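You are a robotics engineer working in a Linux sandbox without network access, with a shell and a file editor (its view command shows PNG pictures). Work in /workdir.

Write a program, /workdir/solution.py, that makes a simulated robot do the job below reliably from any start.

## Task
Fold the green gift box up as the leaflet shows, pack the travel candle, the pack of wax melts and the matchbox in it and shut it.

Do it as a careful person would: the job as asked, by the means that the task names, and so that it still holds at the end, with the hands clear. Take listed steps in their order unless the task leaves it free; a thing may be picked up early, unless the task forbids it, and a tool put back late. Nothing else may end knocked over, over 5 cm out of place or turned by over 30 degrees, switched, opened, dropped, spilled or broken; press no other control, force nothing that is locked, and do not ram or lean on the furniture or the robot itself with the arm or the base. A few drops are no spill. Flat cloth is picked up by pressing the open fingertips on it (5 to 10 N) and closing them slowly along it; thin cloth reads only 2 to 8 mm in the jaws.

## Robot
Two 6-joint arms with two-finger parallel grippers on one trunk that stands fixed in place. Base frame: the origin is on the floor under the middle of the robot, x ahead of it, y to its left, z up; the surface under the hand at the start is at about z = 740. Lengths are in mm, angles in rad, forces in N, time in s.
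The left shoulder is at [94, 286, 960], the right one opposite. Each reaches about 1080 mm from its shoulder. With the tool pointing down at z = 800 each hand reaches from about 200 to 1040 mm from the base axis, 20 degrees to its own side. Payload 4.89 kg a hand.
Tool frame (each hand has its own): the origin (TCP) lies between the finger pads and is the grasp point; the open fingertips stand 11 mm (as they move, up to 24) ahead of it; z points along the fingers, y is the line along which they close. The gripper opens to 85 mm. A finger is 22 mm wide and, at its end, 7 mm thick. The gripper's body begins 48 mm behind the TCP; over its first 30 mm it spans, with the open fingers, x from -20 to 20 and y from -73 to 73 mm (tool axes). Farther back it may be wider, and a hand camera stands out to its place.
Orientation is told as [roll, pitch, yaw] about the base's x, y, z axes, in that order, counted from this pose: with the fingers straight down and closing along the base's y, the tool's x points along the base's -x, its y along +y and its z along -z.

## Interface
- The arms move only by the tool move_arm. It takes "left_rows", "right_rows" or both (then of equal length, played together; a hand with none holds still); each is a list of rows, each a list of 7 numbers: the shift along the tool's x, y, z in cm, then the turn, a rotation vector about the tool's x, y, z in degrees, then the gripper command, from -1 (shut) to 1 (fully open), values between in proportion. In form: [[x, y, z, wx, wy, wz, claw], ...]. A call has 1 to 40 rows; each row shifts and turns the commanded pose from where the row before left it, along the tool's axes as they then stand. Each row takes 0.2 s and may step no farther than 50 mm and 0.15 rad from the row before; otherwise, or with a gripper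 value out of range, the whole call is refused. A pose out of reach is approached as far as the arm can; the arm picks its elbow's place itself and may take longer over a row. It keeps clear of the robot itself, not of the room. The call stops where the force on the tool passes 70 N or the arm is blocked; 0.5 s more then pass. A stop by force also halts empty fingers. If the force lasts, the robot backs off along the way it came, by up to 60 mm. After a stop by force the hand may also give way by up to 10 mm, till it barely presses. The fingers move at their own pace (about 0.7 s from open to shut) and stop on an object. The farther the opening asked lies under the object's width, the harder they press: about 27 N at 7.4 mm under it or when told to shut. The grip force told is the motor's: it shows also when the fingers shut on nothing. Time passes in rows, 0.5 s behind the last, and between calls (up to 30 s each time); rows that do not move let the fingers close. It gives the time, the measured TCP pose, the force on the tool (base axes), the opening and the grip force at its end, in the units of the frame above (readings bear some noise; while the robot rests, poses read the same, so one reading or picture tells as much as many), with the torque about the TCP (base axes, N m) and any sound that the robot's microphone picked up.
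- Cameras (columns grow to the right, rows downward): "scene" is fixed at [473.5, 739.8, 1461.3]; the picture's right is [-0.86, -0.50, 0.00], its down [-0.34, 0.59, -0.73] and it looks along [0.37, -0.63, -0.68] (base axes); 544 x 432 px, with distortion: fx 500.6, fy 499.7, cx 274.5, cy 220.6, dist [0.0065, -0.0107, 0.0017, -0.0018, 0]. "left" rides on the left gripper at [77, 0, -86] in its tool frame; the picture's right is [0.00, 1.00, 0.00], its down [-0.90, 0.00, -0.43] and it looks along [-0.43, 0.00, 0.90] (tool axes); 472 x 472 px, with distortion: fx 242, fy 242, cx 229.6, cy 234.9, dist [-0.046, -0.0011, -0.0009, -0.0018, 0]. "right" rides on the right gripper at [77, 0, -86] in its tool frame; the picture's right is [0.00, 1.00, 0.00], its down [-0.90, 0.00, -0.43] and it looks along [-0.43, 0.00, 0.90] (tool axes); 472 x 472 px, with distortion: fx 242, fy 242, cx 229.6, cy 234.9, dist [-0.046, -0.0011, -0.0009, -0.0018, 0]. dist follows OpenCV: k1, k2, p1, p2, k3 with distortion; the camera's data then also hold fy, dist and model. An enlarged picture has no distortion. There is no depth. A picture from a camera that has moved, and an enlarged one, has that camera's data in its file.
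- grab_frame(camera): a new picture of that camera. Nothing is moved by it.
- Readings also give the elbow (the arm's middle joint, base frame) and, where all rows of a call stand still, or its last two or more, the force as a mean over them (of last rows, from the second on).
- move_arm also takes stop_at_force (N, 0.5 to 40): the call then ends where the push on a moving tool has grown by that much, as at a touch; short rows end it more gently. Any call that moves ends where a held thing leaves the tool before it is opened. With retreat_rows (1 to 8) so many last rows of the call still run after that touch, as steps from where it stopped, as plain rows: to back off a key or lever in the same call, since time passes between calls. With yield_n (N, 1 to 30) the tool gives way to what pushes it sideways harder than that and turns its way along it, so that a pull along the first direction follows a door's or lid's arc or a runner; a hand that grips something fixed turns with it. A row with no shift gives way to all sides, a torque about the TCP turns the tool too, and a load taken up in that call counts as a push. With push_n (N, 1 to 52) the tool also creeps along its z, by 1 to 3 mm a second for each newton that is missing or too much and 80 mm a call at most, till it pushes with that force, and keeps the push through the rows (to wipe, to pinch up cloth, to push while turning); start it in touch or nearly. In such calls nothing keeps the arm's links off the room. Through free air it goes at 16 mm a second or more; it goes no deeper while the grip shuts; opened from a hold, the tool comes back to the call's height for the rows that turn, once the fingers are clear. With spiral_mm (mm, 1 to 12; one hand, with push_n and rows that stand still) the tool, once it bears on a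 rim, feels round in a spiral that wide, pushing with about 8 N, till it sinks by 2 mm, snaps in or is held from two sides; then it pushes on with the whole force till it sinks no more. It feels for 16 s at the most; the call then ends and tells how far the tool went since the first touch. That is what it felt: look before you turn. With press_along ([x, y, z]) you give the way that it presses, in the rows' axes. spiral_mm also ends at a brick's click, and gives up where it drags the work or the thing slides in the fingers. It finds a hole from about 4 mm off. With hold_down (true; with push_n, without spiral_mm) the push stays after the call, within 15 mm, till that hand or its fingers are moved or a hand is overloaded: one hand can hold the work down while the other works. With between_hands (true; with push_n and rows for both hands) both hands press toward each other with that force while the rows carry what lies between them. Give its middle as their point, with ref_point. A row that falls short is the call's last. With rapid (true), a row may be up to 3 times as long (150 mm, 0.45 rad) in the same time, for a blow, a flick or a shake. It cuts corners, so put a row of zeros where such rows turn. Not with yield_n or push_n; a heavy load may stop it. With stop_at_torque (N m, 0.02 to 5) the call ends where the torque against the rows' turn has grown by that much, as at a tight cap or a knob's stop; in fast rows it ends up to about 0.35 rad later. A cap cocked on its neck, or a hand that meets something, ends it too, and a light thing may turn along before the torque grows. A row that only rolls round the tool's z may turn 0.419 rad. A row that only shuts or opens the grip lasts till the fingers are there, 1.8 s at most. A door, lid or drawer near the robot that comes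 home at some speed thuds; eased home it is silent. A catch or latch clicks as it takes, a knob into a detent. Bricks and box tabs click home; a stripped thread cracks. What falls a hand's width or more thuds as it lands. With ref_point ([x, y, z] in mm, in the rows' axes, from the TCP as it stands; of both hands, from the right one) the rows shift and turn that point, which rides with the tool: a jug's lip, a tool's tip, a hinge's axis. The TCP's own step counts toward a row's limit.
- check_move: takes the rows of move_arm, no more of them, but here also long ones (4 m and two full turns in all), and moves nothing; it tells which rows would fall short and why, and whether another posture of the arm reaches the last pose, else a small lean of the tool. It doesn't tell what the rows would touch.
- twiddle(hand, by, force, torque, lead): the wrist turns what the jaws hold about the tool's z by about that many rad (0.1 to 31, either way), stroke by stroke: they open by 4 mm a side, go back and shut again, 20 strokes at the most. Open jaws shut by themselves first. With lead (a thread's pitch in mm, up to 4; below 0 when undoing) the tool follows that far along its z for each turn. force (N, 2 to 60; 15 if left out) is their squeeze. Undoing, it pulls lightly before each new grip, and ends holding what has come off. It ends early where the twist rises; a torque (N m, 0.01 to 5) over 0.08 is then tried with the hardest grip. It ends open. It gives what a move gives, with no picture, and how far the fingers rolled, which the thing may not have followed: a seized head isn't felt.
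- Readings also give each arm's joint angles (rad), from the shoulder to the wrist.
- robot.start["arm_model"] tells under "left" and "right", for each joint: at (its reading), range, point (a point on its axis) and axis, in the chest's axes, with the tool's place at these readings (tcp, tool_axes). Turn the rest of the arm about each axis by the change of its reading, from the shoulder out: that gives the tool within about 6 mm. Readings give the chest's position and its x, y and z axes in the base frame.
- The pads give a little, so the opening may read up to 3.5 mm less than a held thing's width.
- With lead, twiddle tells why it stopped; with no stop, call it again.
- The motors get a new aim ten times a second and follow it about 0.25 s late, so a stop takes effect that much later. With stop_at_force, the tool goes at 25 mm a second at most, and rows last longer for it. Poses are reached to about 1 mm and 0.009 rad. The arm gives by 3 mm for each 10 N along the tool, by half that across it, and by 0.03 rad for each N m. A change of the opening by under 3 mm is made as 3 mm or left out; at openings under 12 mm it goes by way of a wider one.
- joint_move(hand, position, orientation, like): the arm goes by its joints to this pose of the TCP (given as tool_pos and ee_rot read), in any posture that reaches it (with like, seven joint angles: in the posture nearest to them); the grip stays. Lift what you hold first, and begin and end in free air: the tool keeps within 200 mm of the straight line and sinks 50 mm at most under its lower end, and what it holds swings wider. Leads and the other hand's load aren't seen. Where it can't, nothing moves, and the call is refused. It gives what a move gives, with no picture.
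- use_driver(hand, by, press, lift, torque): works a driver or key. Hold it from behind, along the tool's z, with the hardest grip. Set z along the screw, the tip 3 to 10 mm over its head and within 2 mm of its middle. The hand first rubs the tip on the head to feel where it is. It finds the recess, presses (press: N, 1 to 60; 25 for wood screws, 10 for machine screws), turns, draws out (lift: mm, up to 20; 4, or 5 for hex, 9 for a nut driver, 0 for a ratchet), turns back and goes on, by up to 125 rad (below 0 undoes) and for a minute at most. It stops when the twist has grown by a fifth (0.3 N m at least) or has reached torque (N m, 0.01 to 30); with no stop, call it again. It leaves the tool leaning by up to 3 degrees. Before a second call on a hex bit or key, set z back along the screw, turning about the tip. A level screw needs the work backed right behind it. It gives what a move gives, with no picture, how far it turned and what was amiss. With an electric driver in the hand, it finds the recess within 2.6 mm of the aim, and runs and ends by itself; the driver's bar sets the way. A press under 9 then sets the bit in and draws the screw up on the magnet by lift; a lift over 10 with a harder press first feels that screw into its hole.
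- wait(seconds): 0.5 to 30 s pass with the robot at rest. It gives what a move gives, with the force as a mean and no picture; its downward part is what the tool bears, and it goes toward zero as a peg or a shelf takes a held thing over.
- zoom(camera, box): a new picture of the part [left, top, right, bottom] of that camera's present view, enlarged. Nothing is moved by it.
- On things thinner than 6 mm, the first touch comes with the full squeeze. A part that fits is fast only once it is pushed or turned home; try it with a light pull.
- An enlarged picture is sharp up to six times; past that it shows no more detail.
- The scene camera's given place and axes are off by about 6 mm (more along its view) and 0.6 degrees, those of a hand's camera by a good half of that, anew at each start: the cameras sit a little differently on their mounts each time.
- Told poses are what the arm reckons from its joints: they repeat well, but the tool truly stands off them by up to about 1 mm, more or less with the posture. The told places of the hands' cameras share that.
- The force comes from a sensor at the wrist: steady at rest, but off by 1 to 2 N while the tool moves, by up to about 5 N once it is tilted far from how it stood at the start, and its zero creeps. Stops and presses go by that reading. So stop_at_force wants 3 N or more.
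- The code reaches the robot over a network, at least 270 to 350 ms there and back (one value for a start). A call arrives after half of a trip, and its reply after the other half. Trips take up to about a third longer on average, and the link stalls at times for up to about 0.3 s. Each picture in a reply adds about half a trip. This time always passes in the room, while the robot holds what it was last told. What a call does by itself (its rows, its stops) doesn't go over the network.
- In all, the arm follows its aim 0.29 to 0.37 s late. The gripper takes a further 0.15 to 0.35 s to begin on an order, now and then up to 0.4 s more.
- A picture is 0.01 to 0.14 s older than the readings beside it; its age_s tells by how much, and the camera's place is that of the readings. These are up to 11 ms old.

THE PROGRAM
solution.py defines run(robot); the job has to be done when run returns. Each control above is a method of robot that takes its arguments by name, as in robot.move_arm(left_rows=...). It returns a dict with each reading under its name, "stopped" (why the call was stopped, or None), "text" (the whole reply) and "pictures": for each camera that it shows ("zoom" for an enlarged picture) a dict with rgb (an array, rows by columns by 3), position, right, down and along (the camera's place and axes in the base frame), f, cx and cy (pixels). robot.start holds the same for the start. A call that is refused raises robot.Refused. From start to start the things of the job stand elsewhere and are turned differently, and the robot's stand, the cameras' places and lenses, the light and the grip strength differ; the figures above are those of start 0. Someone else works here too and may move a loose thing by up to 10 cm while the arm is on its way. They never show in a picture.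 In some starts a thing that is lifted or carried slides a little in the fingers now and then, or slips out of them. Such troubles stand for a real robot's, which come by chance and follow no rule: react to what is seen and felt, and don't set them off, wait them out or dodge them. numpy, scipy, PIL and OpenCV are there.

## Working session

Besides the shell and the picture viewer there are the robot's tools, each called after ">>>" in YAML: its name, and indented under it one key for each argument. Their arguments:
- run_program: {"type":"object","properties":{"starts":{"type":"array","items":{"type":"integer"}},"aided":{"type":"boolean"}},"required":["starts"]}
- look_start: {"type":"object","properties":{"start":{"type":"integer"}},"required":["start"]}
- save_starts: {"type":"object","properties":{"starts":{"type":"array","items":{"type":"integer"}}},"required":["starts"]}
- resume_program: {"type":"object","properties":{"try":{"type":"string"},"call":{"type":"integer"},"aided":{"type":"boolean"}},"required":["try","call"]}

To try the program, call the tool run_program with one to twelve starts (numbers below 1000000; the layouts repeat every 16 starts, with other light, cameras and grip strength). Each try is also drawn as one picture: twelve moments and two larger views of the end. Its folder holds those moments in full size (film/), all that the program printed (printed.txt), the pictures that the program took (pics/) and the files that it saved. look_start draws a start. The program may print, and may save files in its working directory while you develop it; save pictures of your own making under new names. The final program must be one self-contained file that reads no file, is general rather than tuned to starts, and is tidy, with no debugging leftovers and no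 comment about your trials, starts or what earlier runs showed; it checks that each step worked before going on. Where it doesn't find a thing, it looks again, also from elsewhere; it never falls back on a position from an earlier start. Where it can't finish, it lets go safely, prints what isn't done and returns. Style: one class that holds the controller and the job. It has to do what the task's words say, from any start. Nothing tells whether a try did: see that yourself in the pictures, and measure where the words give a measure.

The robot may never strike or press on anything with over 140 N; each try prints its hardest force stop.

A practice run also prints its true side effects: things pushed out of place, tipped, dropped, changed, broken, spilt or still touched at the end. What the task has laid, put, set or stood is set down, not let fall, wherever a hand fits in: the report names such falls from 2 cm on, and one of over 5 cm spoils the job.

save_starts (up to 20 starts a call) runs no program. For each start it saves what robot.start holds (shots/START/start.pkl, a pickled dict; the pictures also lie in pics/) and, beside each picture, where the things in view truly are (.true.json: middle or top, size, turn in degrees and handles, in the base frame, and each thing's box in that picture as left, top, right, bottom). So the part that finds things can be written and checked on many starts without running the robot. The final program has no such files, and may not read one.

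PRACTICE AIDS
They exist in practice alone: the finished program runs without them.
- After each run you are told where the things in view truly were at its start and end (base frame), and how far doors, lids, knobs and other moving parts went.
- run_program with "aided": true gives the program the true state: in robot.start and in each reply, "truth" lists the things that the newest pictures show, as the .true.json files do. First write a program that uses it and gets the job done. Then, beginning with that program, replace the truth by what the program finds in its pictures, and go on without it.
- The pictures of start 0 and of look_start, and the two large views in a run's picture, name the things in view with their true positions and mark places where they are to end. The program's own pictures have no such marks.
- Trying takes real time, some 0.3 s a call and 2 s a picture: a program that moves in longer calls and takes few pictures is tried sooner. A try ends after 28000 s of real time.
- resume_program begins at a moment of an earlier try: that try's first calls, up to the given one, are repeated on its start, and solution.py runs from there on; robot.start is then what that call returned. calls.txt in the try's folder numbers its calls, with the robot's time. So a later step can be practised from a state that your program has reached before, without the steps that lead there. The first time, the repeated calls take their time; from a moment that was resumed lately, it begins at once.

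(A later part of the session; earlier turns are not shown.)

```bash
cd /workdir && cat parts/e_plan.py parts/g_fold.py parts/z_run.py
```

```text
    # ------------------------------------------------------------------ planning

    def ease(self, box, scenes):
        """The least margin, in reach or in room, that the scenes leave the arms with the box at this pose."""
        margin, postures = 28.0, []
        for scene in scenes:
            postures.append({hand: solve_arm(hand, box @ poses) for hand, poses in scene.items()})
            for joints in postures[-1].values():
                if np.isnan(joints).any() or np.ptp(joints[:, 5]) > 4:
                    return -np.inf
                spare_reach = (UPPER_ARM + FOREARM) * (1 - np.cos(joints[:, 2].min() / 2))
                spare_turn = np.minimum(joints - JOINT_LOW, JOINT_HIGH - joints).min()
                margin = min(margin, 3 * (spare_reach - 9), 600 * (spare_turn - 0.015))
        for scene in postures:
            arms = [place_arm(hand, joints, 0)[1][:, :FIRST_GRIPPER_BALL] for hand, joints in scene.items()]
            margin = min(margin, *(self.room(arm).min() for arm in arms))
            if len(arms) == 2:
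                margin = min(margin, *(room_between(a[:, :FIRST_HAND_BALL], b).min() for a, b in (arms, arms[::-1])))
        return margin

    def best_place(self, variants, last, ys, headings, support):
        """The cost, the box pose (x, y, heading on the table) and the variant of a stage that suit the arms best.
        `variants` gives cost and scenes for each key; the card's points `support` must lie on the table."""
        variants = {key: (cost, [{hand: poses_of(path) for hand, path in scene.items()} for scene in scenes])
                    for key, (cost, scenes) in variants.items()}
        choices = []
        for place in itertools.product(np.arange(self.ends[0] + 240, self.ends[1] - 240, 15), ys, headings):
            x, y, heading = place
            if carry(flat(*place), [(*point, 0) for point in support])[:, 1].min() > 5:
                cost = abs(x - last[0]) / 80 + abs(y - ys[0]) / 30 + abs(heading) / 25 + (place != last)
                choices += [(cost + variants[key][0], place, key) for key in variants]
        best = np.inf, last, None
        for cost, place, key in sorted(choices):
            if cost >= best[0]:
                break
            margin = self.ease(self.table @ flat(*place), variants[key][1])
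            if margin > -8:
                cost += (28 - margin) / 3 + TIGHT * (margin < 3)
                best = min(best, (cost, place, key), key=lambda choice: choice[0])
        return best

    def working_place(self, variants, last, corner=(65, -10)):
        return self.best_place(variants, last, (105, 90, 120, 78, 68), range(-80, 81, 5), both_halves([corner]))

    def finishing_places(self, last):
        """Where the box is packed and where it is shut: one place for both if there is one."""
        corner = HALF_X, -40
        both = self.working_place({closer: (0, packing_stage(closer) + closing_stage(closer)) for closer in HANDS}, last, corner)
        if both[0] < TIGHT:
            return both, (0, *both[1:])
        packing = [self.working_place({closer: (0, packing_stage(closer))}, last, corner) for closer in HANDS]
        closing = [self.working_place({closer: (0, closing_stage(closer))}, first[1], corner) for closer, first in zip(HANDS, packing)]
        return min((both, (0, *both[1:])), *zip(packing, closing), key=lambda pair: pair[0][0] + pair[1][0])

    def plan(self):
        """Chooses where the blank is gripped at the table's edge, where it is tipped, where each stage of the folding
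        is done, and which hand holds it first and which shuts it."""
        options = []
        for holder in HANDS:
            ears = self.working_place({0: (0, ear_stage(holder))}, (within(self.table, self.box)[0, 3],))
            first = self.working_place({swing: (swing / 20, first_wall_stage(holder, swing)) for swing in (0, 30, 65)}, ears[1])
            second = self.working_place({0: (0, second_wall_stage(OTHER[holder]))}, first[1])
            tip = self.best_place({0: (0, tipping_stage(holder))}, ears[1], (0, -20, 30, -38), np.arange(-75, 76, 7.5),
                                  both_halves([(30, HALF_Y), (62, 255)]))
            edge = self.best_place({0: (0, edge_stage(holder))}, ears[1], (HALF_Y - OVERHANG,), (0,), [(0, 0)])
            stages = edge, tip, ears, first, second, *self.finishing_places(second[1])
            options.append((sum(stage[0] for stage in stages), holder, stages))
        cost, self.holder, stages = min(options)
        if np.isinf(cost):
            raise RuntimeError("the table has no place where both hands can fold the box")
        self.places = {name: self.table @ flat(*stage[1]) for name, stage in zip(STAGES, stages)}
        self.swing, self.closer = stages[3][2], stages[-1][2]


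    # ------------------------------------------------------------------ folding

    def steer(self, hand, grip, path):
        """A path of the box's frame in the base frame, for a hand that now holds the box as `grip` means it to."""
        return [self.box @ pose @ within(self.box @ grip, self.aim[hand]) for pose in path]

    def holds(self, hand, low=0.7, high=3.5):
        return low < self.now[hand + "_opening"] < high

    def grip_card(self, hand, grip, opening=30.0, back=55.0, low=0.7, high=3.5):
        """Takes hold of a panel; the shut jaws must read between `low` and `high`."""
        self.travel(hand, backed(self.box @ grip, back), opening, then=[self.box @ grip])
        if self.go(hand, self.box @ grip, step=5, stop_at_force=8):
            self.set_jaw(hand, 0)
            if self.holds(hand, low, high):
                self.busy.add(hand)
                return True
        self.withdraw(hand, back, opening=opening)
        return False

    def hold(self, hand, grip, **options):
        """Takes hold of the standing box, looking for it anew after a miss."""
        for _ in range(3):
            if self.grip_card(hand, grip, **options):
                return
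            self.locate_box((hand, (0.5 * SIDE[hand], -0.4, 1)), creases=("lid" if self.packed else "back",))
        raise RuntimeError(f"the {hand} hand does not get hold of the box")

    def pin(self, hand, pose, newtons):
        """Comes down on the card with shut fingertips and keeps it pressed."""
        self.travel(hand, shifted(self.box @ pose, 30 * UP), 0, then=[self.box @ pose])
        self.go(hand, self.box @ pose)
        self.press(hand, newtons, hold_down=True)
        self.busy.add(hand)

    def drag(self, goal, slack):
        """Slides the blank under two open fingertips, stroke by stroke, till it is within `slack` (x, y, heading) of
        the goal. The fingertips slip a little, so each stroke is made longer by what the last one fell short."""
        middle, gains = flat(0, BALANCE_Y), vec(0.85, 0.85)
        for _ in range(14):
            start = self.box @ middle
            error = within(goal @ middle, start)
            if (abs(vec(*error[:2, 3], heading_of(error))) < slack).all():
                return
            share = min(1, 150 / (gap(start, goal @ middle) + 1), 65 / (abs(heading_of(error)) + 1))
            shift, angle = (goal @ middle - start)[:3, 3] * share / gains[0], -heading_of(error) * share / gains[1]
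            for part in (1, 0.5, 0.25):
                stops = [shifted(start @ flat(0, 0, angle * s), shift * s) for s in np.linspace(0, part, 7)]
                hand, path = self.best_stroke(stops)
                if hand:
                    break
            else:
                raise RuntimeError("the blank is out of reach")
            self.travel(hand, backed(path[0], 40), 85, then=path)
            self.go(hand, path[0])
            self.press(hand, 8)
            self.press(hand, 8, *(shifted(pose, (self.aim[hand] - path[0])[2, 3] * UP) for pose in path[1:]), step=10, twist=0.07)
            self.withdraw(hand, 45)
            self.box = shifted(start @ flat(0, 0, angle * part * gains[1]), shift * part * gains[0]) @ np.linalg.inv(middle)
            self.locate_box((hand, UP))
            asked = part * vec(np.linalg.norm(shift), abs(angle))
            done = vec(gap(start, self.box @ middle), abs(heading_of(within(start, self.box))))
            gains = np.where(asked > (40, 15), np.clip(done / (asked + 1e-6), 0.6, 1), gains)
        raise RuntimeError("the blank cannot be slid to its place")

    def best_stroke(self, stops):
        """The hand and the path that take the blank's middle through these poses. Fingertips that only twist on the
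        spot would slip, so they press where the card travels far."""
        twist, strokes = np.linalg.norm(turn_between(stops[0], stops[-1])), []
        for (x, y), heading in itertools.product(((0, 0), (153, -BALANCE_Y), (-153, -BALANCE_Y), (0, 145)), range(0, 360, 20)):
            path = np.array(stops) @ flat(x, y, heading) @ tool((0, 0, 6), -UP, Y, 85)
            slip = max(0, 180 * twist - gap(path[0], path[-1])) / (180 * twist + 5)
            if min(carry(within(self.table, pose), [(0, 45, 0), (0, -45, 0)])[:, 1].min() for pose in path) > 15:
                strokes += [(abs(solve_arm(hand, path[0])[0] - self.joints(hand)) @ LEVERS + 8000 * slip + 2 * np.hypot(x, y),
                             hand, path) for hand in HANDS if reachable(hand, path)]
        for _, hand, path in sorted(strokes, key=lambda stroke: stroke[0]):
            if self.ease(np.eye(4), [{hand: np.array([backed(path[0], 40), *path])}]) > 10:
                return hand, path
        return None, None

    def take_blank(self):
        """Slides the blank till its front wall overhangs the table's edge, and takes hold of that wall."""
        holder, helper = self.holder, OTHER[self.holder]
        for _ in range(4):
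            self.clear_ground()
            *turning, edge = self.drag_stops()
            for stop in turning:
                self.drag(stop, (35, 35, 15))
            self.drag(edge, (20, 7, 3.5))
            if not self.calibrated:
                # The flat blank, seen from several sides, shows how the cameras truly sit on their mounts.
                self.locate_box(*((hand, way, camera) for hand in HANDS for way, camera in (
                    ((0.4 * SIDE[hand], 0, 1), X), ((0.8 * SIDE[hand], -0.6, 1), -Y), ((0, -0.2, 1), -X))),
                    creases=("front",))
                self.calibrated = True
            self.pin(helper, table_pin(helper, "floor"), 12)
            self.locate_box((holder, (0.6 * SIDE[holder], -0.5, 1)), creases=("front",))
            error = within(edge, self.box)
            held = abs(error[1, 3]) < 12 and abs(error[0, 3]) < 35 and self.grip_card(holder, front_grip(holder, 30), 70, 45)
            self.withdraw(helper, 0, 30)
            if held:
                self.go(holder, *moved(self.box, [front_grip(holder, 40), shifted(front_grip(holder, 50), UP)]))
                self.angles["front"] = 50
                return
        raise RuntimeError("the front wall cannot be gripped")

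    def slide_to(self, hand, stage, then=(), shapes=None):
        """The hand that holds the box takes it to the place of a stage. The other arm first clears the way for this,
        for the hand's poses `then`, and for the card, whose points are `shapes`."""
        place, shapes = self.places[stage], card_points(self.angles) if shapes is None else shapes
        for bulge in (0, 30, 60, 90):
            # A straight way may pass too close to the shoulder.
            stops = [shifted(blend(self.box, place, share), bulge * sin(180 * share) * self.table[:3, 1])
                     for share in np.linspace(0, 1, 7)]
            path = [stop @ within(self.box, self.aim[hand]) for stop in stops]
            if reachable(hand, path[1:-1]):
                break
        card = np.vstack([carry(stop, shapes[::4]) for stop in stops[::2]])
        self.make_way(OTHER[hand], np.vstack([swept(hand, path + moved(place, then)), as_balls(card, 15)]))
        self.go(hand, *path[1:], step=12, twist=0.06)
        self.note_box(place)

    def raise_walls(self):
        """Folds the back and the front wall far beyond upright, so that they spring back to about upright."""
        holder, helper = self.holder, OTHER[self.holder]
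        self.slide_to(holder, "tipping", tipping_path(holder))
        self.locate_box((helper, (0.6 * SIDE[helper], 0.2, 1)))
        self.pin(helper, table_pin(helper, "tuck"), 20)
        path = self.steer(holder, tipping_path(holder)[0], tipping_path(holder))
        lowering = [shifted(front_grip(holder, 90 - tipped, tipped), (1 + 3 * sin(tipped)) * UP) for tipped in range(80, -1, -10)]
        grip = within(self.box @ tipping_path(holder)[0], self.aim[holder])
        self.go(holder, *path, step=15)
        self.wait(20)
        self.go(holder, *path[:7:-1], self.box @ lowering[0] @ grip, step=15)
        self.withdraw(helper, 0, 30)
        lying, shapes = self.box, []
        for tipped in (0, 40, 80):
            self.box, self.angles = lying @ hinge((0, HALF_Y, 0), -X, tipped), {"front": 90 - tipped, "back": 66 + tipped / 6}
            shapes.append(carry(within(lying, self.box), card_points(self.angles)))
        self.make_way(helper, as_balls(carry(lying, np.vstack(shapes)[::4]), 25))
        self.box = lying
        self.slide_to(holder, "ears", lowering, np.vstack(shapes))
        self.go(holder, *(self.box @ pose @ grip for pose in lowering), step=15)
        standing = self.aim[holder]
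        self.go(holder, shifted(standing, -9 * UP), step=1, stop_at_force=4)
        self.go(holder, shifted(standing, max(-6, self.pose(holder)[2, 3] - standing[2, 3] + 0.3) * UP), None)
        if not self.holds(holder):
            raise RuntimeError("the blank has slipped from the hand")
        self.angles = {"front": 90, "back": 66, "lid": -0.5}
        self.locate_box((helper, (0.9 * SIDE[helper], -0.2, 1)), (helper, (0.5 * SIDE[helper], 0.4, 1)), creases=("back",))
        if self.angles["back"] < 45:
            raise RuntimeError("the back wall does not stay up")
        self.set_front_wall(holder, helper)

    def set_front_wall(self, holder, helper):
        """The helper keeps the lid back meanwhile, or the holder's wrist would catch on the lid's wing."""
        leaning = moved(self.box, leaning_path(helper))
        self.travel(helper, leaning[0], 0, then=leaning)
        self.go(helper, *leaning[1:], step=12)
        self.busy.add(helper)
        path = self.steer(holder, front_grip(holder), [front_grip(holder, angle) for angle in np.linspace(90, 142, 8)])
        self.go(holder, *path, step=15)
        self.wait(20)
        self.go(holder, *path[::-1], step=15)
        self.go(helper, *leaning[::-1], step=15)
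        self.withdraw(helper, 30)

    def sweep(self, hand, path, back, away, seconds):
        """Folds a flap along the path with shut fingertips, lets the crease set, and backs off."""
        path = moved(self.box, path)
        self.travel(hand, path[0], 0, then=path)
        self.go(hand, *path[1:], step=12)
        self.wait(seconds)
        self.go(hand, *path[:-back:-1], step=15)
        self.go(hand, shifted(self.aim[hand], self.box[:3, :3] @ away))
        self.settle(hand)

    def fold_ears(self):
        for hand in (OTHER[self.holder], self.holder):
            if hand in self.busy:
                self.hold(OTHER[hand], front_grip(OTHER[hand]))
                self.withdraw(hand, opening=30)
            ears = [f"{hand} {wall} ear" for wall in ("back", "front")]
            for attempt in range(4):
                flat_ears = [ear for ear in ears if self.angles.get(ear, 0) < 55]
                if not flat_ears:
                    break
                if attempt == 3:
                    raise RuntimeError(f"the {flat_ears[0]} does not stay in")
                for ear in flat_ears:
                    self.sweep(hand, ear_path(hand, ear.split()[1]), 8, (SIDE[hand] * 40, 0, 55), 12)
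                    self.angles[ear] = 90
                self.locate_box((hand, (0.7 * SIDE[hand], -0.2, 1)), creases=("back", hand + " wing", *ears))

    def raise_side_wall(self, hand, grip, swing):
        """The other hand, which holds the box by `grip`, tilts it till this hand can get under the side wall."""
        holder, side, outer = OTHER[hand], SIDE[hand], hand + " outer"
        motions = tilting_motions(hand, swing)
        for _ in range(3):
            path = self.steer(holder, grip, [grip] + [motion @ grip for motion in motions[1:]])
            card = np.vstack([carry(self.box @ motion, card_points(self.angles)[::4]) for motion in motions])
            self.make_way(hand, np.vstack([swept(holder, path), as_balls(card, 15)]))
            self.go(holder, *path[1:], step=15)
            self.wait(8)
            self.go(holder, *path[::-1], step=15)
            self.angles[outer] = 25
            self.locate_box((hand, (0.9 * side, -0.7, 0.8)), creases=(outer, "back"))
            if self.angles[outer] > 15:
                break
        else:
            raise RuntimeError(f"the {outer} wall does not come off the table")
        path, (ready, opening) = moved(self.box, side_wall_path(hand)), moved(self.box, rolling_path(hand))[0]
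        self.travel(hand, shifted(path[0], 25 * UP), 0, then=path)
        self.go(hand, *path, step=12)
        self.wait(8)
        self.go(hand, path[-2], shifted(path[-3], 25 * side * self.box[:3, 0]), ready, step=15)
        self.set_jaw(hand, opening)
        self.angles[outer] = 50
        self.busy.add(hand)

    def roll_inner_wall(self, hand):
        """Rolls the inner wall over the ears, and pinches it against the outer wall, where its tabs catch."""
        path = moved(self.box, rolling_path(hand))
        self.go(hand, *path[1:7], None, None, step=8, twist=0.07)
        self.go(hand, *path[7:], None, None, step=8, twist=0.07)
        for attempt in range(4):
            for pose, opening in moved(self.box, pinching_path(hand))[2 * (attempt > 0):]:
                self.go(hand, (shifted(pose, -attempt * UP), opening), None, None, step=8)
            self.set_jaw(hand, 0)
            if self.now[hand + "_opening"] < 8.5:
                break
        if not self.holds(hand, 4.8, 8.5):
            raise RuntimeError(f"the {hand} inner wall has not rolled over")
        self.angles.update({name: angle for name, angle in OPEN_BOX.items() if not name.startswith(OTHER[hand])})

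    def fold_side_walls(self):
        first, second = self.holder, OTHER[self.holder]
        self.clicks = 0
        self.slide_to(second, "first wall")
        self.raise_side_wall(first, front_grip(second), self.swing)
        # While the first inner wall rolls over, the back wall must stand upright for its ear to fit under it.
        self.withdraw(second, opening=30)
        self.angles["front"] = 85
        for _ in range(3):
            self.locate_box((second, (SIDE[second], 0, 0.9)), creases=("back", "front", first + " outer"))
            if self.grip_card(second, ear_grip(second, self.angles["back"]), 34, 50):
                break
        else:
            raise RuntimeError("the back wall cannot be held")
        path = [ear_grip(second, angle) for angle in np.linspace(self.angles["back"], 88, 6)]
        self.go(second, *moved(self.box, path), None, None, step=8)
        self.roll_inner_wall(first)
        self.withdraw(first, 45, opening=26)
        self.hold(first, wall_grip(first), low=3, high=9)
        self.withdraw(second, 50, opening=30)
        self.slide_to(first, "second wall")
        self.raise_side_wall(second, wall_grip(first), 0)
        self.roll_inner_wall(second)
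        self.withdraw(second, opening=26)
        self.slide_to(first, "packing")
        self.withdraw(first, opening=26)

    def lock_walls(self):
        """Presses each rim harder and harder, till the two tabs of each inner wall have clicked into the floor."""
        first, second = self.holder, OTHER[self.holder]
        for attempt in range(3):
            self.locate_box((first if attempt else second, (0, -0.6, 1)), creases=("lid", "left rim", "right rim"))
            if self.clicks >= 4 or attempt == 2:
                break
            heights = [self.press_rim(hand, range(9, 19 + 6 * attempt, 3)) for hand in (second, first) if self.clicks < 4]
        if self.clicks < 4 and max(np.abs(heights)) > 3:
            raise RuntimeError("a side wall does not lock")
        self.angles.update({"front": 89, "left rim": 90, "right rim": 90})

    def press_rim(self, hand, forces):
        """Returns how much higher than on a finished wall the fingertips ended."""
        rim, clicks = self.box @ rim_press(hand), self.clicks
        self.travel(hand, shifted(rim, 25 * UP), 0, then=[rim])
        self.go(hand, shifted(rim, 4 * UP))
        for newtons in forces:
            self.press(hand, newtons, *[None] * 6)
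            if self.clicks >= min(4, clicks + 2):
                break
        height = (self.pose(hand) - rim)[2, 3]
        self.withdraw(hand, 45)
        return height

    # ------------------------------------------------------------------ shutting

    def fold_wings(self):
        closer, helper = self.closer, OTHER[self.closer]
        self.hold(closer, backed(wall_grip(closer), 12), low=3, high=9)
        self.bring_to("packing", packing_stage(closer))
        self.fold_wing(helper)
        self.bring_to("closing", closing_stage(closer))
        self.hold(helper, backed(wall_grip(helper), 12), low=3, high=9)
        self.withdraw(closer, opening=24)
        self.fold_wing(closer)

    def bring_to(self, stage, scenes):
        """The closing hand slides the box to the place of a stage, unless it lies near enough."""
        off, helper = within(self.places[stage], self.box), OTHER[self.closer]
        in_reach = all(reachable(hand, self.box @ poses_of(path)) for scene in scenes for hand, path in scene.items())
        if not in_reach or np.hypot(*off[:2, 3]) > 20 or abs(heading_of(off)) > 8:
            self.slide_to(self.closer, stage)
            self.locate_box((helper, (0.35 * SIDE[helper], -0.5, 1)), creases=("lid",))

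    def fold_wing(self, hand):
        wing, side = hand + " wing", SIDE[hand]
        for seconds in (10, 20, 30):
            self.sweep(hand, wing_path(hand), 8, (side * 60, -50, 50), seconds)
            self.angles[wing] = 90
            self.locate_box((hand, (0.35 * side, -0.5, 1)), creases=(wing, "lid", "tuck"))
            if self.angles[wing] > 85:
                return
        if self.angles[wing] < 78:
            raise RuntimeError(f"the lid's {wing} does not stay folded")

    def fold_tuck(self):
        hand = self.closer
        for seconds in (8, 20, 30):
            path = moved(self.box, tuck_path(hand, self.angles.get("lid", 0), self.angles.get("tuck", 0)))
            self.travel(hand, backed(path[0], 50), 50, then=path)
            self.go(hand, path[0])
            self.set_jaw(hand, 4.5)
            self.go(hand, *path[1:], step=12, twist=0.08)
            self.wait(seconds)
            self.go(hand, *(self.box @ tuck_fork(hand, *angles) for angles in ((-15, 75), (-3, 60), (8, 52))), step=12, twist=0.08)
            self.withdraw(hand, 50, opening=25)
            self.angles.update(lid=0, tuck=50)
            self.locate_box((hand, (SIDE[hand], -0.2, 0.7)), creases=("lid", "tuck"))
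            if self.angles["tuck"] > 44:
                break
        if self.angles["tuck"] < 36:
            raise RuntimeError("the tuck flap does not stay folded")

    def shut_lid(self):
        hand, holder = self.closer, OTHER[self.closer]
        self.withdraw(holder, opening=24)
        rim = self.box @ rim_hold(holder)
        self.travel(holder, shifted(rim, 35 * UP), 0, then=[rim])
        self.go(holder, shifted(rim, 5 * UP))
        self.go(holder, shifted(rim, -5 * UP), step=2, stop_at_force=4)
        self.press(holder, 18, hold_down=True)
        self.busy.add(holder)
        for attempt in range(3):
            path = lid_path(hand)
            if self.angles["lid"] > 58:
                # The tuck flap is in, and the lid only needs another push.
                path = [shifted(path[-3], 30 * UP)] + path[-3:]
            else:
                if attempt:
                    self.fold_tuck()
                path = curling_path(hand, self.angles["lid"], self.angles["tuck"]) + path
            path = moved(self.box, path)
            self.travel(hand, path[0], KNEE, then=path)
            if self.go(hand, *path[1:], step=5, twist=0.06, stop_at_force=12):
                self.press(hand, 8 + 4 * attempt, *[None] * 8)
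            self.withdraw(hand, 0, 60)
            self.wait(8)
            self.angles.update(lid=90, tuck=90)
            # Seen from behind, a lid that is ajar stands out over the front wall.
            self.locate_box((hand, (SIDE[hand], 0.4, 0.55)), creases=("lid", "tuck"))
            if self.angles["lid"] > 88:
                return self.withdraw(holder, 30, 30)
        raise RuntimeError("the lid does not stay shut")

    # ------------------------------------------------------------------ the job

    def steps(self):
        return [("find the blank and the things", self.survey), ("take up the blank", self.take_blank),
                ("raise the front and back walls", self.raise_walls), ("fold the ears in", self.fold_ears),
                ("raise the side walls and roll the inner walls in", self.fold_side_walls), ("lock the side walls", self.lock_walls),
                ("pack the things", self.pack_things), ("fold the lid's wings", self.fold_wings),
                ("fold the tuck flap", self.fold_tuck), ("shut the lid", self.shut_lid)]

    def stand_clear(self):
        """Sets down what is still carried, lets go of the box and lifts the hands away."""
        for hand in HANDS:
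            try:
                if self.load[hand]:
                    self.go(hand, shifted(self.aim[hand], (TABLE_Z - self.aim[hand][2, 3]) * UP), step=4, stop_at_force=4)
                    self.let_go(hand, min(85, self.jaw[hand] + 12))
                elif hand in self.busy or self.aim[hand][2, 3] < TABLE_Z + 100:
                    self.withdraw(hand, 50, 15, max(self.jaw[hand], 26))
                if self.box is not None:
                    self.make_way(hand, as_balls(carry(self.box, card_points(self.angles))[::4], 100))
            except (RuntimeError, self.robot.Refused) as trouble:
                print(f"The {hand} hand is not clear: {trouble}.")

    def run(self):
        steps = self.steps()
        try:
            while steps:
                steps[0][1]()
                steps.pop(0)
            print("The box is folded, packed and shut.")
        except (RuntimeError, self.robot.Refused) as trouble:
            print(f"Stopped, as {trouble}. Not done: {'; '.join(what for what, _ in steps)}.")
        self.stand_clear()


def run(robot):
    GiftBoxJob(robot).run()
```

```bash
cd /workdir && cat parts/f_things.py; cat ed.py; cat fake.py; cat planstat.py
```

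```text
    def survey(self):
        """Finds the table, the blank, the things and whatever else stands about, and plans the work."""
        views = [self.view(camera, picture) for camera, picture in self.first_pictures.items()]
        self.find_table(views)
        for count, view in enumerate(self.roam()):
            views.append(view)
            if count == 0:
                continue
            views.append(self.view("scene"))
            if self.find_table(views):
                self.box = self.find_blank(views)
                if self.spot_things(THINGS, views) and self.box is not None:
                    break
        else:
            raise RuntimeError("the table, the blank or one of the things is not to be seen")
        self.find_clutter(views)
        x = within(self.table, self.box)[0, 3]
        for shift in (0, 200, -200):
            target = carry(self.table, (x + shift, 30, 0))
            view = self.look(self.nearest_hand(target), target, 400, UP, 370, -self.table[:3, 1])
            if view and self.find_edge(view):
                self.box = self.fit_box([view, views[-1]], self.box, {}, (), ())[0]
                return self.plan()
        raise RuntimeError("the table's edge is not to be seen")

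    def nearest_hand(self, point):
        return min(set(HANDS) - self.busy, key=lambda hand: np.linalg.norm(ARM_BASE * (1, -SIDE[hand], 1) - point))

    def drag_stops(self):
        """Where the blank is dragged to, one place after the other. It makes a large turn well away from the edge."""
        middle = flat(0, BALANCE_Y)
        lying = within(self.table, self.box @ middle)
        if abs(heading_of(lying)) < 25:
            return [self.places["edge"]]
        xs = np.linspace(lying[0, 3], within(self.table, self.places["edge"])[0, 3], 3)
        spots = [(x, y) for y in (175, 150, 125) for x in xs]
        spot = max(spots, key=lambda spot: min(265, self.clutter.query(spot)[0]))
        turning = [self.table @ flat(*spot, heading) @ np.linalg.inv(middle) for heading in (heading_of(lying), 0)]
        return turning + [self.places["edge"]]

    def needed_ground(self):
        """Points of the table that the card or an arm will pass low over while the box is folded."""
        middle, card = flat(0, BALANCE_Y), card_points({})[::2] - (0, BALANCE_Y, 0)
        stops = [self.box, *self.drag_stops(), *(self.places[stage] for stage in STAGES[1:-2])]
        points = [carry(blend(a @ middle, b @ middle, share), card)
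                  for a, b in zip(stops, stops[1:]) for share in np.linspace(0, 1, 12)]
        points += [carry(blend(stops[-1], self.places["packing"], share), FACES["floor"] * 1.3) for share in (0.3, 0.7, 1)]
        points += [carry(self.places["first wall"] @ motion, FACES[self.holder + " inner"])
                   for motion in (flat(0, 0, -SIDE[self.holder] * self.swing * share) for share in (0.3, 0.7, 1))]
        for stage, scenes in zip(STAGES, (edge_stage(self.holder), tipping_stage(self.holder), ear_stage(self.holder),
                                          first_wall_stage(self.holder, self.swing), second_wall_stage(OTHER[self.holder]))):
            for hand, path in (item for scene in scenes for item in scene.items()):
                balls = swept(hand, self.places[stage] @ poses_of(path))
                points.append(balls[balls[:, 2] - balls[:, 3] < TABLE_Z + 35, :3])
        return cKDTree(np.vstack(points)[:, :2])

    # ------------------------------------------------------------------ handling the things

    def clear_ground(self):
        """Moves the things that lie in the way of the folding, or that the open box would put out of reach."""
        self.spot_things(THINGS, [self.view("scene")])
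        ground, box = self.needed_ground(), self.places["packing"]
        for name in THINGS:
            pose = self.things[name]
            if ground.query(pose[:2, 3])[0] < 55 or not self.in_reach(name, pose, HANDS, moving_grips(name), box):
                self.put_aside(name, ground, box, 1.5)

    def packers(self, box):
        return [hand for hand in HANDS if hand == self.closer or self.ease(box, [{hand: path} for path in packing_paths()]) > 3]

    def in_reach(self, name, pose, hands, grips, box):
        """Whether the thing can be taken at and about this pose while the box stands open at the pose `box`."""
        card = carry(box, card_points(OPEN_BOX))
        return all(self.fitting_grips(name, shifted(pose, 12 * way), hands, grips, card) for way in (0 * X, X, Y, -Y, -X))

    def fitting_grips(self, name, pose, hands, grips, card=None):
        """Cost, hand, grip and opening of the ways to take the thing at this pose, the cheapest first."""
        near, found = self.loose_points(name, card), []
        for hand, (grip, width) in itertools.product(hands, grips):
            at = pose @ grip
            joints = solve_arm(hand, [at, shifted(at, 35 * UP), backed(at, 115)])
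            if not np.isnan(joints).any() and joints[:, 2].min() > 0.3 and np.ptp(joints[:, 5]) < 2:
                balls = place_arm(hand, joints, min(85, width + 20))[1]
                if self.room(balls, near).min() > 0:
                    cost = 12 * abs(at[2, 2] + 1) + (width > 60) + abs(joints[0] - self.joints(hand)) @ LEVERS / 1500
                    found.append((cost, hand, grip, width))
        return sorted(found, key=lambda way: way[0])

    def seek_thing(self, name, hand):
        """Looks for a thing: by the hand's camera as it stands, then from higher up, then from all round."""
        before = self.things[name]
        return (self.spot_things([name], [self.close_up(hand, before[:3, 3], 130)], before)
                or self.spot_things([name], [self.look(hand, before[:3, 3], 230, UP, 380)], before)
                or any(self.spot_things([name], [view, self.view("scene")]) for view in self.roam()))

    def find_thing(self, name, hand):
        if not self.seek_thing(name, hand):
            raise RuntimeError(f"the {name} is not to be seen")

    def take(self, name, hand, grip, width):
        """Picks a thing up, unless it turns out to lie elsewhere. Returns whether it is held."""
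        before = self.things[name]
        self.travel(hand, backed(before @ grip, 115), min(85, width + 20))
        above = self.aim[hand]
        self.find_thing(name, hand)
        at = self.things[name] @ grip
        if gap(at, before @ grip) > 25 or np.linalg.norm(turn_between(at, above)) > 0.3 or not reachable(hand, [at, backed(at, 45)]):
            return False
        if gap(above, self.aim[hand]) > 1:
            self.travel(hand, above)
        self.go(hand, backed(at, 45), backed(at, 28))
        if self.go(hand, at, step=5, stop_at_force=7):
            self.set_jaw(hand, width - 3.5)
            if self.carries(hand) and self.now[hand + "_opening"] < width + 3:
                self.load[hand] = name
                self.busy.add(hand)
                if self.go(hand, shifted(at, 35 * UP), step=12):
                    return True
        self.let_go(hand, min(85, width + 20))
        return False

    def carries(self, hand):
        return self.now[hand + "_grasp_force"] > 3 or self.now[hand + "_opening"] > self.jaw[hand] + 2

    def let_go(self, hand, opening):
        self.load[hand] = None
        self.withdraw(hand, 25, 30, opening)

    def set_down(self, hand, pose):
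        """Lowers the load till it stands, at this pose of the hand or above it. Returns whether it was still held."""
        if self.go(hand, shifted(pose, 9 * UP), step=3.5, stop_at_force=5):
            touched = not self.go(hand, shifted(pose, -2 * UP), step=1.5, stop_at_force=3)
            if touched and self.aim[hand][2, 3] < pose[2, 3]:
                self.go(hand, pose)
        return self.carries(hand)

    def put_aside(self, name, ground, box, detour):
        """Moves a thing to a near free spot off `ground`. A spot from which it cannot be packed into the box at the
        pose `box` costs `detour` more."""
        packers, height = self.packers(box), THINGS[name]["size"][2]
        spots = grid(np.arange(self.ends[0] + 80, self.ends[1] - 80, 25), np.arange(70, 500, 25), height / 2).reshape(-1, 3)
        spots = carry(self.table, spots[self.clutter.query(spots[:, :2])[0] > 110])
        spots = spots[ground.query(spots[:, :2])[0] > 80]

        def choose():
            free, now = spots, self.things[name]
            for other, pose in self.things.items():
                free = free[np.linalg.norm(free - pose[:3, 3], axis=1) > (50 if other == name else 115)]
            ways = self.fitting_grips(name, now, set(HANDS) - self.busy, moving_grips(name))[:10]
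            moves = [(way[0] + np.linalg.norm(spot - now[:3, 3]) / 150 + abs(change) / 200, spot, change, *way[1:])
                     for way in ways for spot in free for change in (0, 35, -35, 75, -75)]
            best = np.inf,
            for cost, spot, change, hand, *grip in sorted(moves, key=lambda move: move[0]):
                if cost >= best[0]:
                    break
                goal = rigid(spot, now[:3, :3] @ turn(UP, change))
                if reachable(hand, goal @ grip[0]) and self.fitting_grips(name, goal, [hand], [grip]):
                    if not self.in_reach(name, goal, packers, packing_grips(name), box):
                        cost += detour if self.in_reach(name, goal, [hand], [grip], box) else detour + 4
                    best = min(best, (cost, goal, hand, *grip), key=lambda move: move[0])
            if len(best) == 1:
                raise RuntimeError(f"the {name} cannot be moved to a free spot")
            return best[1:]

        for _ in range(7):
            goal, hand, grip, width = choose()
            if self.take(name, hand, grip, width):
                arrived = self.travel(hand, shifted(goal @ grip, 35 * UP)) and self.set_down(hand, goal @ grip)
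                self.note_place(name, hand, grip)
                self.let_go(hand, min(85, width + 20))
                if arrived:
                    return
                self.find_thing(name, hand)
        raise RuntimeError(f"the {name} cannot be picked up")

    def pack_things(self):
        for name in THINGS:
            self.snags = 0
            for _ in range(10):
                if self.pack(name):
                    self.packed.append(name)
                    break
            else:
                raise RuntimeError(f"the {name} does not get into the box")

    def pack(self, name):
        """Tries to put a thing into the box. Returns whether it lies there."""
        thing = THINGS[name]
        ways = self.fitting_grips(name, self.things[name], self.packers(self.box), packing_grips(name))
        if not ways:
            self.put_aside(name, cKDTree(carry(self.box, card_points(self.angles) * 1.6)[:, :2]), self.box, 20)
            return False
        _, hand, grip, width = ways[0]
        if not self.take(name, hand, grip, width):
            return False
        place = self.free_place(name)
        path = moved(self.box, packing_path(name, place))
        push = moved(self.box, pushing_path(name)) if thing["push"] and place == (*thing["place"], 0) else []
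        held = self.travel(hand, path[0], then=path + push) and self.go(hand, path[1], step=15) and self.set_down(hand, path[-1])
        if held and (self.aim[hand] - path[-1])[2, 3] > 14 + 8 * (self.snags > 2):
            # It has met a wall or another thing. It goes back to where it lay, to be gripped anew.
            self.snags += 1
            lay = self.things[name] @ grip
            if self.go(hand, path[1], path[0], step=15) and self.travel(hand, shifted(lay, 35 * UP)):
                self.set_down(hand, lay)
        self.note_place(name, hand, grip)
        self.load[hand] = None
        self.set_jaw(hand, width + (7 if push else 4))
        if push and gap(self.aim[hand], path[-1]) < 15 and self.go(hand, push[0], step=3, stop_at_force=4):
            self.go(hand, *push[1:], step=6, twist=0.08)
            self.go(hand, shifted(self.aim[hand], -5 * np.sign(thing["push"][0]) * self.box[:3, 0]))
        self.withdraw(hand, 85)
        return self.check_packed(name, hand)

    def check_packed(self, name, hand):
        """Returns whether the thing is in the box, and sees to it that it leaves room for the rest."""
        for nudges_left in (2, 1, 0):
            views = self.locate_box((hand, (0, -0.3, 1)), creases=("lid",))
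            self.spot_things(self.packed, views, self.box)
            if not self.spot_things([name], views, self.box) and not self.seek_thing(name, hand):
                if self.spot_tumbled(name, views[0]):
                    return True
                raise RuntimeError(f"the {name} is not to be seen")
            if (abs(within(self.box, self.things[name])[:2, 3]) > (HALF_X - 12, HALF_Y - 6)).any():
                return False
            if not (nudges_left and self.nudge(name, hand)):
                return True

    def nudge(self, name, hand):
        """Moves a thing that lies in the way of the next one or of the lid's flaps. The smooth tin slides under a
        light press; the others are pushed from the side if the fingers fit in there. Returns whether it was tried."""
        thing, lying = THINGS[name], within(self.box, self.things[name])
        at, outline = lying[:2, 3], carry(lying, top_points(name))[:, :2]
        extent = abs(outline - at).max(0)
        goal = np.clip(np.add(thing["place"], thing["push"]) if thing["push"] else at, extent - (73, 43), (73, 50) - extent)
        shift, side, y = goal - at, np.sign(goal - at)[0], np.clip(at[1], -20, 14)
        if abs(shift[0]) < 8 and (name != CANDLE or abs(shift[1]) < 25):
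            return False
        if name == CANDLE:
            path = nudging_path((at[0], y), CARD + thing["size"][2] + 7, shift)
        else:
            beside = vec(side * (np.min(side * outline[abs(outline[:, 1] - y) < 12, 0], initial=HALF_X) - 18), y)
            if abs(beside[0]) > 55 or (abs(self.packed_points() - beside) < (15, 13)).all(1).any():
                return False
            path = nudging_path(beside, 8, (shift[0] + 5 * side, 0))
        path = moved(self.box, path)
        self.travel(hand, path[0], 0, then=path)
        self.go(hand, path[1], step=15)
        clear = self.go(hand, path[2], step=4, stop_at_force=4)
        if clear and name == CANDLE:
            self.press(hand, 4)
            self.press(hand, 4, shifted(path[3], (self.aim[hand] - path[3])[2, 3] * UP), step=5)
        elif clear:
            self.go(hand, path[3], step=4, stop_at_force=6)
            self.go(hand, shifted(self.aim[hand], -6 * side * self.box[:3, 0]))
        self.withdraw(hand, 85)
        return clear

    def packed_points(self):
        points = [carry(within(self.box, self.things[name]), top_points(name))[:, :2] for name in self.packed]
        return np.vstack(points + [(0, 4 * HALF_Y)])

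    def free_place(self, name):
        """Where the thing and the fingers beside it have room among the packed things; else on the last of them."""
        (length, width, _), planned, taken = THINGS[name]["size"], THINGS[name]["place"], self.packed_points()

        def room(place, offset=(0, 0), reach=(width / 2, length / 2)):
            return (abs(taken - place - offset) - reach).max(1).min()

        def finger_room(place, thickness):
            return room(place, (0, -THINGS[name]["offset"]), (width / 2 + thickness, 12))

        def merit(place):
            return min(3.5, room(place)) + min(2, finger_room(place, 9)) / 1.5 - np.hypot(*np.subtract(place, planned)) / 30

        best = max(itertools.product(range(-28, 29), range(length // 2 - 44, 49 - length // 2, 2)), key=merit)
        if not self.packed or room(best) > 1 and self.snags < 2:
            # A finger thickens above its tip. In a narrow gap it stays a little higher, or it would wedge a neighbour aside.
            return *best, 7 * (finger_room(best, 15) < 0)
        beneath = self.packed[-1]
        return *np.clip(within(self.box, self.things[beneath])[:2, 3], (-46, -6), (46, 12)), THINGS[beneath]["size"][2]

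    def note_place(self, name, hand, grip):
        """A thing that is let go or lost lies about under the hand."""
        pose = self.pose(hand) @ np.linalg.inv(grip)
        self.things[name] = flat(*pose[:2, 3], heading_of(pose), self.things[name][2, 3])

def sub(f,a,b,n=1):
    f='/workdir/parts/'+f+'.py' if '/' not in f and not f.endswith('.py') else f
    s=open(f).read(); assert s.count(a)==n or (n==0 and a in s),(f,s.count(a),a); open(f,'w').write(s.replace(a,b))
def between(f,a,b,new):
    f='/workdir/parts/'+f+'.py'
    s=open(f).read(); i=s.index(a); k=s.index(b,i) if b else len(s); open(f,'w').write(s[:i]+new+s[k:])
"""kinematic dry run without vision:  python3 fake.py starts..."""
import sys, os, pickle, json, time, traceback
from job import *
np.set_printoptions(precision=1, suppress=True, linewidth=200)
def where(skip=('call', 'send', 'go', '<module>', 'move_arm', 'follow','where')):
    fr = sys._getframe(1); names = []
    while fr: names.append(f'{fr.f_code.co_name}:{fr.f_lineno}'); fr = fr.f_back
    return [n for n in names if n.split(':')[0] not in skip][:4]
class Fake:
    class Refused(Exception): pass
    def __init__(s, n):
        s.start = pickle.load(open(f'/workdir/shots/{n}/start.pkl', 'rb')); s.T = {}
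        for c in ('scene', 'left', 'right'):
            for t in json.load(open(f'/workdir/shots/{n}/pics/000_{c}.true.json'))['things']: s.T[t['name']] = t
        k = GiftBoxJob(s); s.cmd = {h: k.pose(h) for h in HANDS}; s.q = {h: k.joints(h) for h in HANDS}; s.op = dict(k.jaw); s.n = s.t = s.pics = 0
    def reply(s, text=''):
        s.n += 1; s.t += .9
        r = dict(s.start, stopped=None, text=text)
        for h in HANDS:
            r[h+'_tool_pos'] = s.cmd[h][:3, 3].tolist(); r[h+'_ee_rot'] = Rotation.from_matrix(s.cmd[h][:3, :3]@TOOL_DOWN).as_euler('xyz').tolist()
            r[h+'_joint angles'] = np.insert(s.q[h], 2, 0).tolist(); r[h+'_opening'] = s.op[h]; r[h+'_grasp_force'] = 20
        return r
    def move_arm(s, **kw):
        rows = {h: kw[h+'_rows'] for h in HANDS if h+'_rows' in kw}; bad = {}; j = s.job
        for i in range(len(next(iter(rows.values())))):
            s.t += .2
            for h, R in rows.items():
                r = np.array(R[i]); assert np.linalg.norm(r[:3]) <= 5.0 and np.linalg.norm(r[3:6]) <= 8.59, r
                s.cmd[h] = s.cmd[h]@rigid(r[:3]*10, Rotation.from_rotvec(np.radians(r[3:6])).as_matrix()); s.op[h] = (r[6]+1)*42.5
                q = solve_arm(h, s.cmd[h])[0]
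                if np.isnan(q).any(): bad.setdefault(h+' unreachable', (i, s.cmd[h][:3, 3].round(), s.q[h].round(2))); continue
                if np.abs(q-s.q[h]).max() > .6: bad.setdefault(h+' jump', (i, s.q[h].round(1), q.round(1)))
                s.q[h] = q
            B = {h: place_arm(h, s.q[h], s.op[h])[1] for h in HANDS}
            for h in rows:
                c = j.room(B[h][:, :30])[0]
                if c < min(-2, bad.get(h+' room', (9,))[0]): bad[h+' room'] = (round(c), i)
                for name, p in j.things.items():
                    if name not in j.packed and name != j.load[h] and name != getattr(j, 'taking', None):
                        c = room_between(B[h], np.r_[p[:3, 3], 28])[0]
                        if c < min(0, bad.get(h+name, (9,))[0]): bad[h+name] = (round(c), i)
            d = min(room_between(B['left'][:, :34], B['right'][:, :30])[0], room_between(B['left'][:, :30], B['right'][:, :34])[0])
            if d < min(0, bad.get('arms', (99,))[0]): bad['arms'] = (round(d), i)
        if bad: print('  ', s.n+1, where(), bad)
        r = s.reply('heard: click, click' if 'push_n' in kw else '')
        if 'push_n' in kw:
            for h in rows: s.cmd[h][2, 3] -= 5
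        return r
    def wait(s, seconds): s.t += seconds; return s.reply()
    def grab_frame(s, camera): s.pics += 1; return dict(s.reply(), pictures=s.start['pictures'])
    def zoom(s, camera, box): s.pics += 1; return dict(s.reply(), pictures={'zoom': s.start['pictures'][camera]})
class Dry(GiftBoxJob):
    def __init__(s, r):
        super().__init__(r); r.job = s; s.v0 = [GiftBoxJob.view(s, c, p) for c, p in r.start['pictures'].items()]; s.done = set()
    def view(s, c, p=None): return s.v0[0]
    def once(s, k): return k not in s.done and not s.done.add(k)
    def find_table(s, v): return GiftBoxJob.find_table(s, s.v0) if s.once('t') else True
    def find_blank(s, v): t = s.robot.T['green gift box']; return flat(*t['centre'][:2], t['yaw'], TABLE_Z)
    def find_edge(s, v): return True
    def find_clutter(s, v):
        m = s.ends[1]-600; s.clutter = cKDTree([(m+x, y) for x in range(-220, 221, 10) for y in range(450, 640, 10)]+[(m-520, 560), (m+520, 560)])
    def spot_things(s, names, views, near=None):
        for n in names:
            t = s.robot.T[n]; s.things.setdefault(n, flat(*t['centre'][:2], t['yaw'], TABLE_Z+THINGS[n]['size'][2]/2))
            if near is s.box and near is not None: s.things[n] = s.box@flat(*np.add(THINGS[n]['place'], THINGS[n]['push'] or 0), -90, 12)
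        return True
    def search_box(s, v, c): return s.box, s.angles
    def fit_box(s, v, box, angles, c, cams):
        if len(v) < 2: print('   no view', where())
        return box, dict(angles), 1
    def holds(s, *a): return True
    def take(s, name, hand, *a):
        s.taking = name; r = super().take(name, hand, *a); print(f'   take {name.split()[-1]} {hand} lean {np.degrees(np.arccos(-a[0][2,2])):.0f} w{a[1]}', r, end='' if r else '\n'); return r
    def steps(s):
        def wrapped(what, f):
            def g():
                t = time.time(); f(); V and print(f'  {what}: call {s.robot.n} t={s.robot.t:.0f} cpu {time.time()-t:.0f}')
            return what, g
        return [wrapped(*x) for x in super().steps()]
V = '-v' in sys.argv
if __name__ == '__main__':
    for n in [int(a) for a in sys.argv[1:] if a != '-v']:
        f = Fake(n); j = Dry(f); t = time.time(); print('==', n)
        try:
            for what, step in j.steps(): step()
            j.stand_clear()
        except Exception as e: print('   FAIL', repr(e), [f'{x.name}:{x.lineno}' for x in traceback.extract_tb(e.__traceback__)][-5:])
        print('   end', j.holder, j.closer, f.n, 'calls', f.pics, 'pics', round(f.t), 's; cpu', round(time.time()-t))
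"""plan margins per layout:  python3 planstat.py starts..."""
import sys
from fake import *
from multiprocessing import Pool
def slack(box, scenes):
    e = min(np.nanmin(solve_arm(h, box @ poses_of(p))[:, 2]) for sc in scenes for h, p in sc.items())
    return 817*(1-np.cos(e/2))
def fails(box, scenes):
    bad = 0
    for dx, dy, da in [(4,0,0),(-4,0,0),(0,4,0),(0,-4,0),(0,0,1.2),(0,0,-1.2)]:
        bad += any(not reachable(h, box @ flat(dx, dy, da) @ poses_of(p)) for sc in scenes for h, p in sc.items())
    return bad
def one(a):
    n, dx = a
    f = Fake(n); j = Dry(f); plan = j.plan
    def shifted_plan(): j.ends = j.ends + dx; plan()
    j.plan = shifted_plan
    j.survey(); H = j.holder
    S = dict(zip(STAGES, (edge_stage(H), tipping_stage(H), ear_stage(H), first_wall_stage(H, j.swing), second_wall_stage(OTHER[H]), packing_stage(j.closer), closing_stage(j.closer))))
    out = f'{n:3d}{dx:+3d} {H[0]}{j.closer[0]}{j.swing:2d} '
    for k in STAGES:
        w = within(j.table, j.places[k]); sc = [{h: poses_of(p) for h, p in s.items()} for s in S[k]]
        out += f'| {w[0,3]:4.0f},{w[1,3]:3.0f},{heading_of(w):3.0f} r{min(99,slack(j.places[k], S[k])):2.0f} m{j.ease(j.places[k], sc):2.0f}' + ('!%d' % fails(j.places[k], S[k]) if fails(j.places[k], S[k]) else '  ')
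    return out
if __name__ == '__main__':
    with Pool(4) as p:
        for line in p.imap(one, [(int(a), dx) for a in sys.argv[1:] for dx in (-10, 0, 10)]): print(line, flush=True)
```

```bash
cd /workdir && ls runs | tail -30; ls runs/074_start671 runs/074_start653; grep -rh "would meet\|out of reach" runs/*/printed.txt | cut -c1-420 | sort | uniq -c | sort -rn | head -30; cat probe_solution.py; cat dev_solution.py
```

```text
072_start639
073_start630
073_start640
073_start641
073_start642
073_start643
073_start644
073_start645
073_start646
073_start647
073_start648
073_start649
073_start650
074_start651
074_start652
074_start653
074_start654
074_start655
074_start656
074_start657
074_start659
074_start662
074_start669
074_start670
074_start671
075_start671
076_start671
077_start671
078_start653
079_start653
runs/074_start653:
calls.txt
film
film.png
pics
printed.txt
solution.py

runs/074_start671:
calls.txt
film
film.png
pics
printed.txt
solution.py
      2 job.Trouble: a place is out of reach
      2     raise Trouble("a place is out of reach")
      1 right hand would fall short: row 13, 14, 15, 16, 17, 18, 19, 20, 21, 22, 23, 24, 25, 26, 27, 28, 29, 30, 31 (row 13: the arm would meet the robot's body; short by 7.0 mm and 0.0 rad; no clear posture reaches the last pose from here; it does with the tool turned by [-0.087, -0.227, -0.087] rad about the base axes)
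      1 left_ft_force: ...  out of reach, approached as far as the arm can: row 14 (row 14: the arm would meet the robot's body; short by 9.0 mm and 0.035 rad)
import sys; sys.path.insert(0,'/workdir')
from job import *
def run(robot):
    j=GiftBoxJob.__new__(GiftBoxJob); j.now=robot.start
    hand='right'; here=j.pose(hand); q0=j.joints(hand)
    def q_of(bearing,far,z,neck=0.62):
        high=z-960
        e=np.arccos((far**2+high**2-UPPER_ARM**2-FOREARM**2)/(2*UPPER_ARM*FOREARM))
        s=np.arctan2(far,high)-np.arctan2(FOREARM*np.sin(e),UPPER_ARM+FOREARM*np.cos(e))
        return np.array([bearing,s,e,s+e+neck,q0[4],q0[5]])
    first=True
    for neck in (0.62,0.0):
      for bearing in (-0.8,-0.39,0,0.5):
        out=[]
        for z in (850,870,887,920,960,1000):
            fars=np.arange(250,105,-5.0)
            Q=[q_of(q0[0],250,930),q_of(bearing,280,z,neck)]+[q_of(bearing,f,z,neck) for f in fars]
            P=[here]+list(place_arm(hand,np.array(Q))[0])
            rows=[[*map(float,within(a,b)[:3,3]/10),*map(float,np.degrees(turn_between(a,b))),-1.0] for a,b in zip(P,P[1:])]
            t=robot.check_move(right_rows=rows)['text']
            if first: print(t[:900]); first=False
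            m=re.search(r'row (\d+)[^\n]*?: ([^;)\n]*)',t)
            out.append(f"z{z}: "+(f"{fars[max(0,int(m.group(1))-3)]:.0f}{'!' if int(m.group(1))<3 else ''} {m.group(2)[-14:]}" if m else 'ok'))
        print(neck,bearing,' | '.join(out))
import sys; sys.path.insert(0,'/workdir')
from dev import *
def run(robot): Dev(robot, cheat=False).run()
```

```bash
cd /workdir && time python3 planstat.py 13 14 8 5 4 15
```

```text
 13-10 rr30 | -230, 26, -0 r66 m28  | -110,  0, 53 r46 m28  |   10,105, 30 r40 m28  |  -20, 68, 15 r18 m28  |  -20, 68, 15 r35 m28  |   10, 90, 30 r18 m26  |   10, 90, 30 r99 m15  
 13 +0 rr30 | -220, 26, -0 r68 m28  | -100,  0, 53 r49 m28  |    5,105, 30 r40 m28  |  -25, 68, 15 r19 m28  |  -25, 68, 15 r36 m28  |    5, 90, 30 r17 m24  |    5, 90, 30 r99 m17  
 13+10 rr30 | -225, 26, -0 r67 m28  | -105,  0, 53 r48 m28  |   15,105, 30 r41 m27  |  -30, 68, 15 r20 m28  |  -30, 68, 15 r36 m28  |    0, 90, 30 r16 m22  |    0, 90, 30 r99 m14  
 14-10 rr30 |   14, 26, -0 r58 m28  |   74,  0, 52 r21 m28  |   74, 90, 30 r19 m28  |   74, 78, 25 r23 m28  |   74, 90, 20 r21 m28  |  209,105, 35 r18 m28  |  209,105, 35 r88 m27  
 14 +0 rr30 |   24, 26, -0 r60 m28  |   84,  0, 52 r24 m28  |   84, 90, 30 r22 m28  |   84, 78, 25 r21 m28  |   84, 90, 20 r20 m28  |  189, 90, 35 r30 m28  |  189, 90, 35 r99 m28  
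 14+10 rr30 |   19, 26, -0 r59 m28  |   79,  0, 52 r23 m28  |   79, 90, 30 r20 m28  |   79, 78, 25 r23 m28  |   79, 90, 20 r21 m28  |  184, 90, 35 r29 m28  |  184, 90, 35 r99 m28  
  8-10 rl 0 |  145, 26,  0 r99 m28  |  220,  0, 30 r19 m28  |  145,105, 25 r22 m28  |  145,105, 25 r99 m28  |  175,105, 55 r19 m28  |  190,105, 30 r99 m28  |  190,105, 30 r24 m28  
  8 +0 rl 0 |  125, 26,  0 r95 m28  |  230, -0, 30 r25 m28  |  125,105, 30 r21 m28  |  125,105,  0 r99 m28  |  125,105, 65 r19 m28  |  155,105, 35 r99 m28  |  155,105, 35 r26 m28  
  8+10 rl 0 |  150, 26,  0 r99 m28  |  225,  0, 30 r22 m28  |  150,105, 25 r26 m28  |  150,105, 25 r99 m28  |  150,105, 60 r20 m28  |  150,105, 35 r99 m28  |  150,105, 35 r22 m28  
  5-10 rl 0 | -123, 26,  0 r99 m28  | -123,  0,-15 r18 m28  | -123,105,-20 r21 m28  | -123,105,-20 r50 m28  |  -63,105, 25 r22 m28  |  -63,105,  0 r65 m28  |  -63,105,  0 r85 m28  
  5 +0 rl 0 | -128, 26,  0 r99 m28  | -113,  0,-15 r18 m28  | -128,105,-20 r20 m28  | -128,105,-20 r46 m28  |  -38,105, 20 r21 m28  |  -38,105,  0 r74 m28  |  -38,105,  0 r91 m28  
  5+10 rl 0 | -103, 26,  0 r99 m28  | -103,  0,-15 r18 m28  | -103,105,-15 r20 m28  | -103,105,-15 r62 m28  |  -58,105, 25 r26 m28  |  -58,105,  0 r67 m28  |  -58,105,  0 r86 m28  
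  4-10 rl 0 |    0, 26, -0 r99 m28  |    0,  0, -7 r20 m28  |    0,105,-10 r28 m28  |    0,105,-10 r96 m28  |   15,105, 20 r20 m28  |   15,105, -0 r81 m28  |   15,105, -0 r98 m28  
  4 +0 rl 0 |   10, 26, -0 r99 m28  |   10,  0, -7 r25 m28  |   10,105,-10 r33 m28  |   10,105,-10 r99 m28  |   25,105, 20 r29 m28  |   25,105, -0 r85 m28  |   25,105, -0 r99 m28  
  4+10 rl 0 |    5, 26, -0 r99 m28  |    5,  0, -7 r23 m28  |    5,105,-10 r30 m28  |    5,105,-10 r99 m28  |   20,105, 20 r24 m28  |   20,105, -0 r83 m28  |   20,105, -0 r99 m28  
 15-10 rl 0 |   55, 26, -0 r99 m25  |   55,  0, -7 r36 m28  |   55,105, -5 r21 m28  |   55,105, -5 r99 m28  |   70,105, 15 r26 m28  |   70,105, -0 r93 m28  |   70,105, -0 r99 m28  
 15 +0 rl 0 |   50, 26, -0 r99 m25  |   50,  0, -7 r34 m28  |   50,105, -5 r19 m28  |   50,105, -5 r99 m28  |   65,105, 15 r21 m28  |   65,105, -0 r91 m28  |   65,105, -0 r99 m28  
 15+10 rl 0 |   45, 26, -0 r99 m26  |   60,  0, -7 r38 m28  |   60,105, -5 r24 m28  |   60,105, -5 r99 m28  |   90,105, 10 r19 m28  |   90,105, 10 r33 m28  |   90,105, 10 r99 m28  
real	1m17.280s
user	2m31.344s
sys	0m0.302s
```

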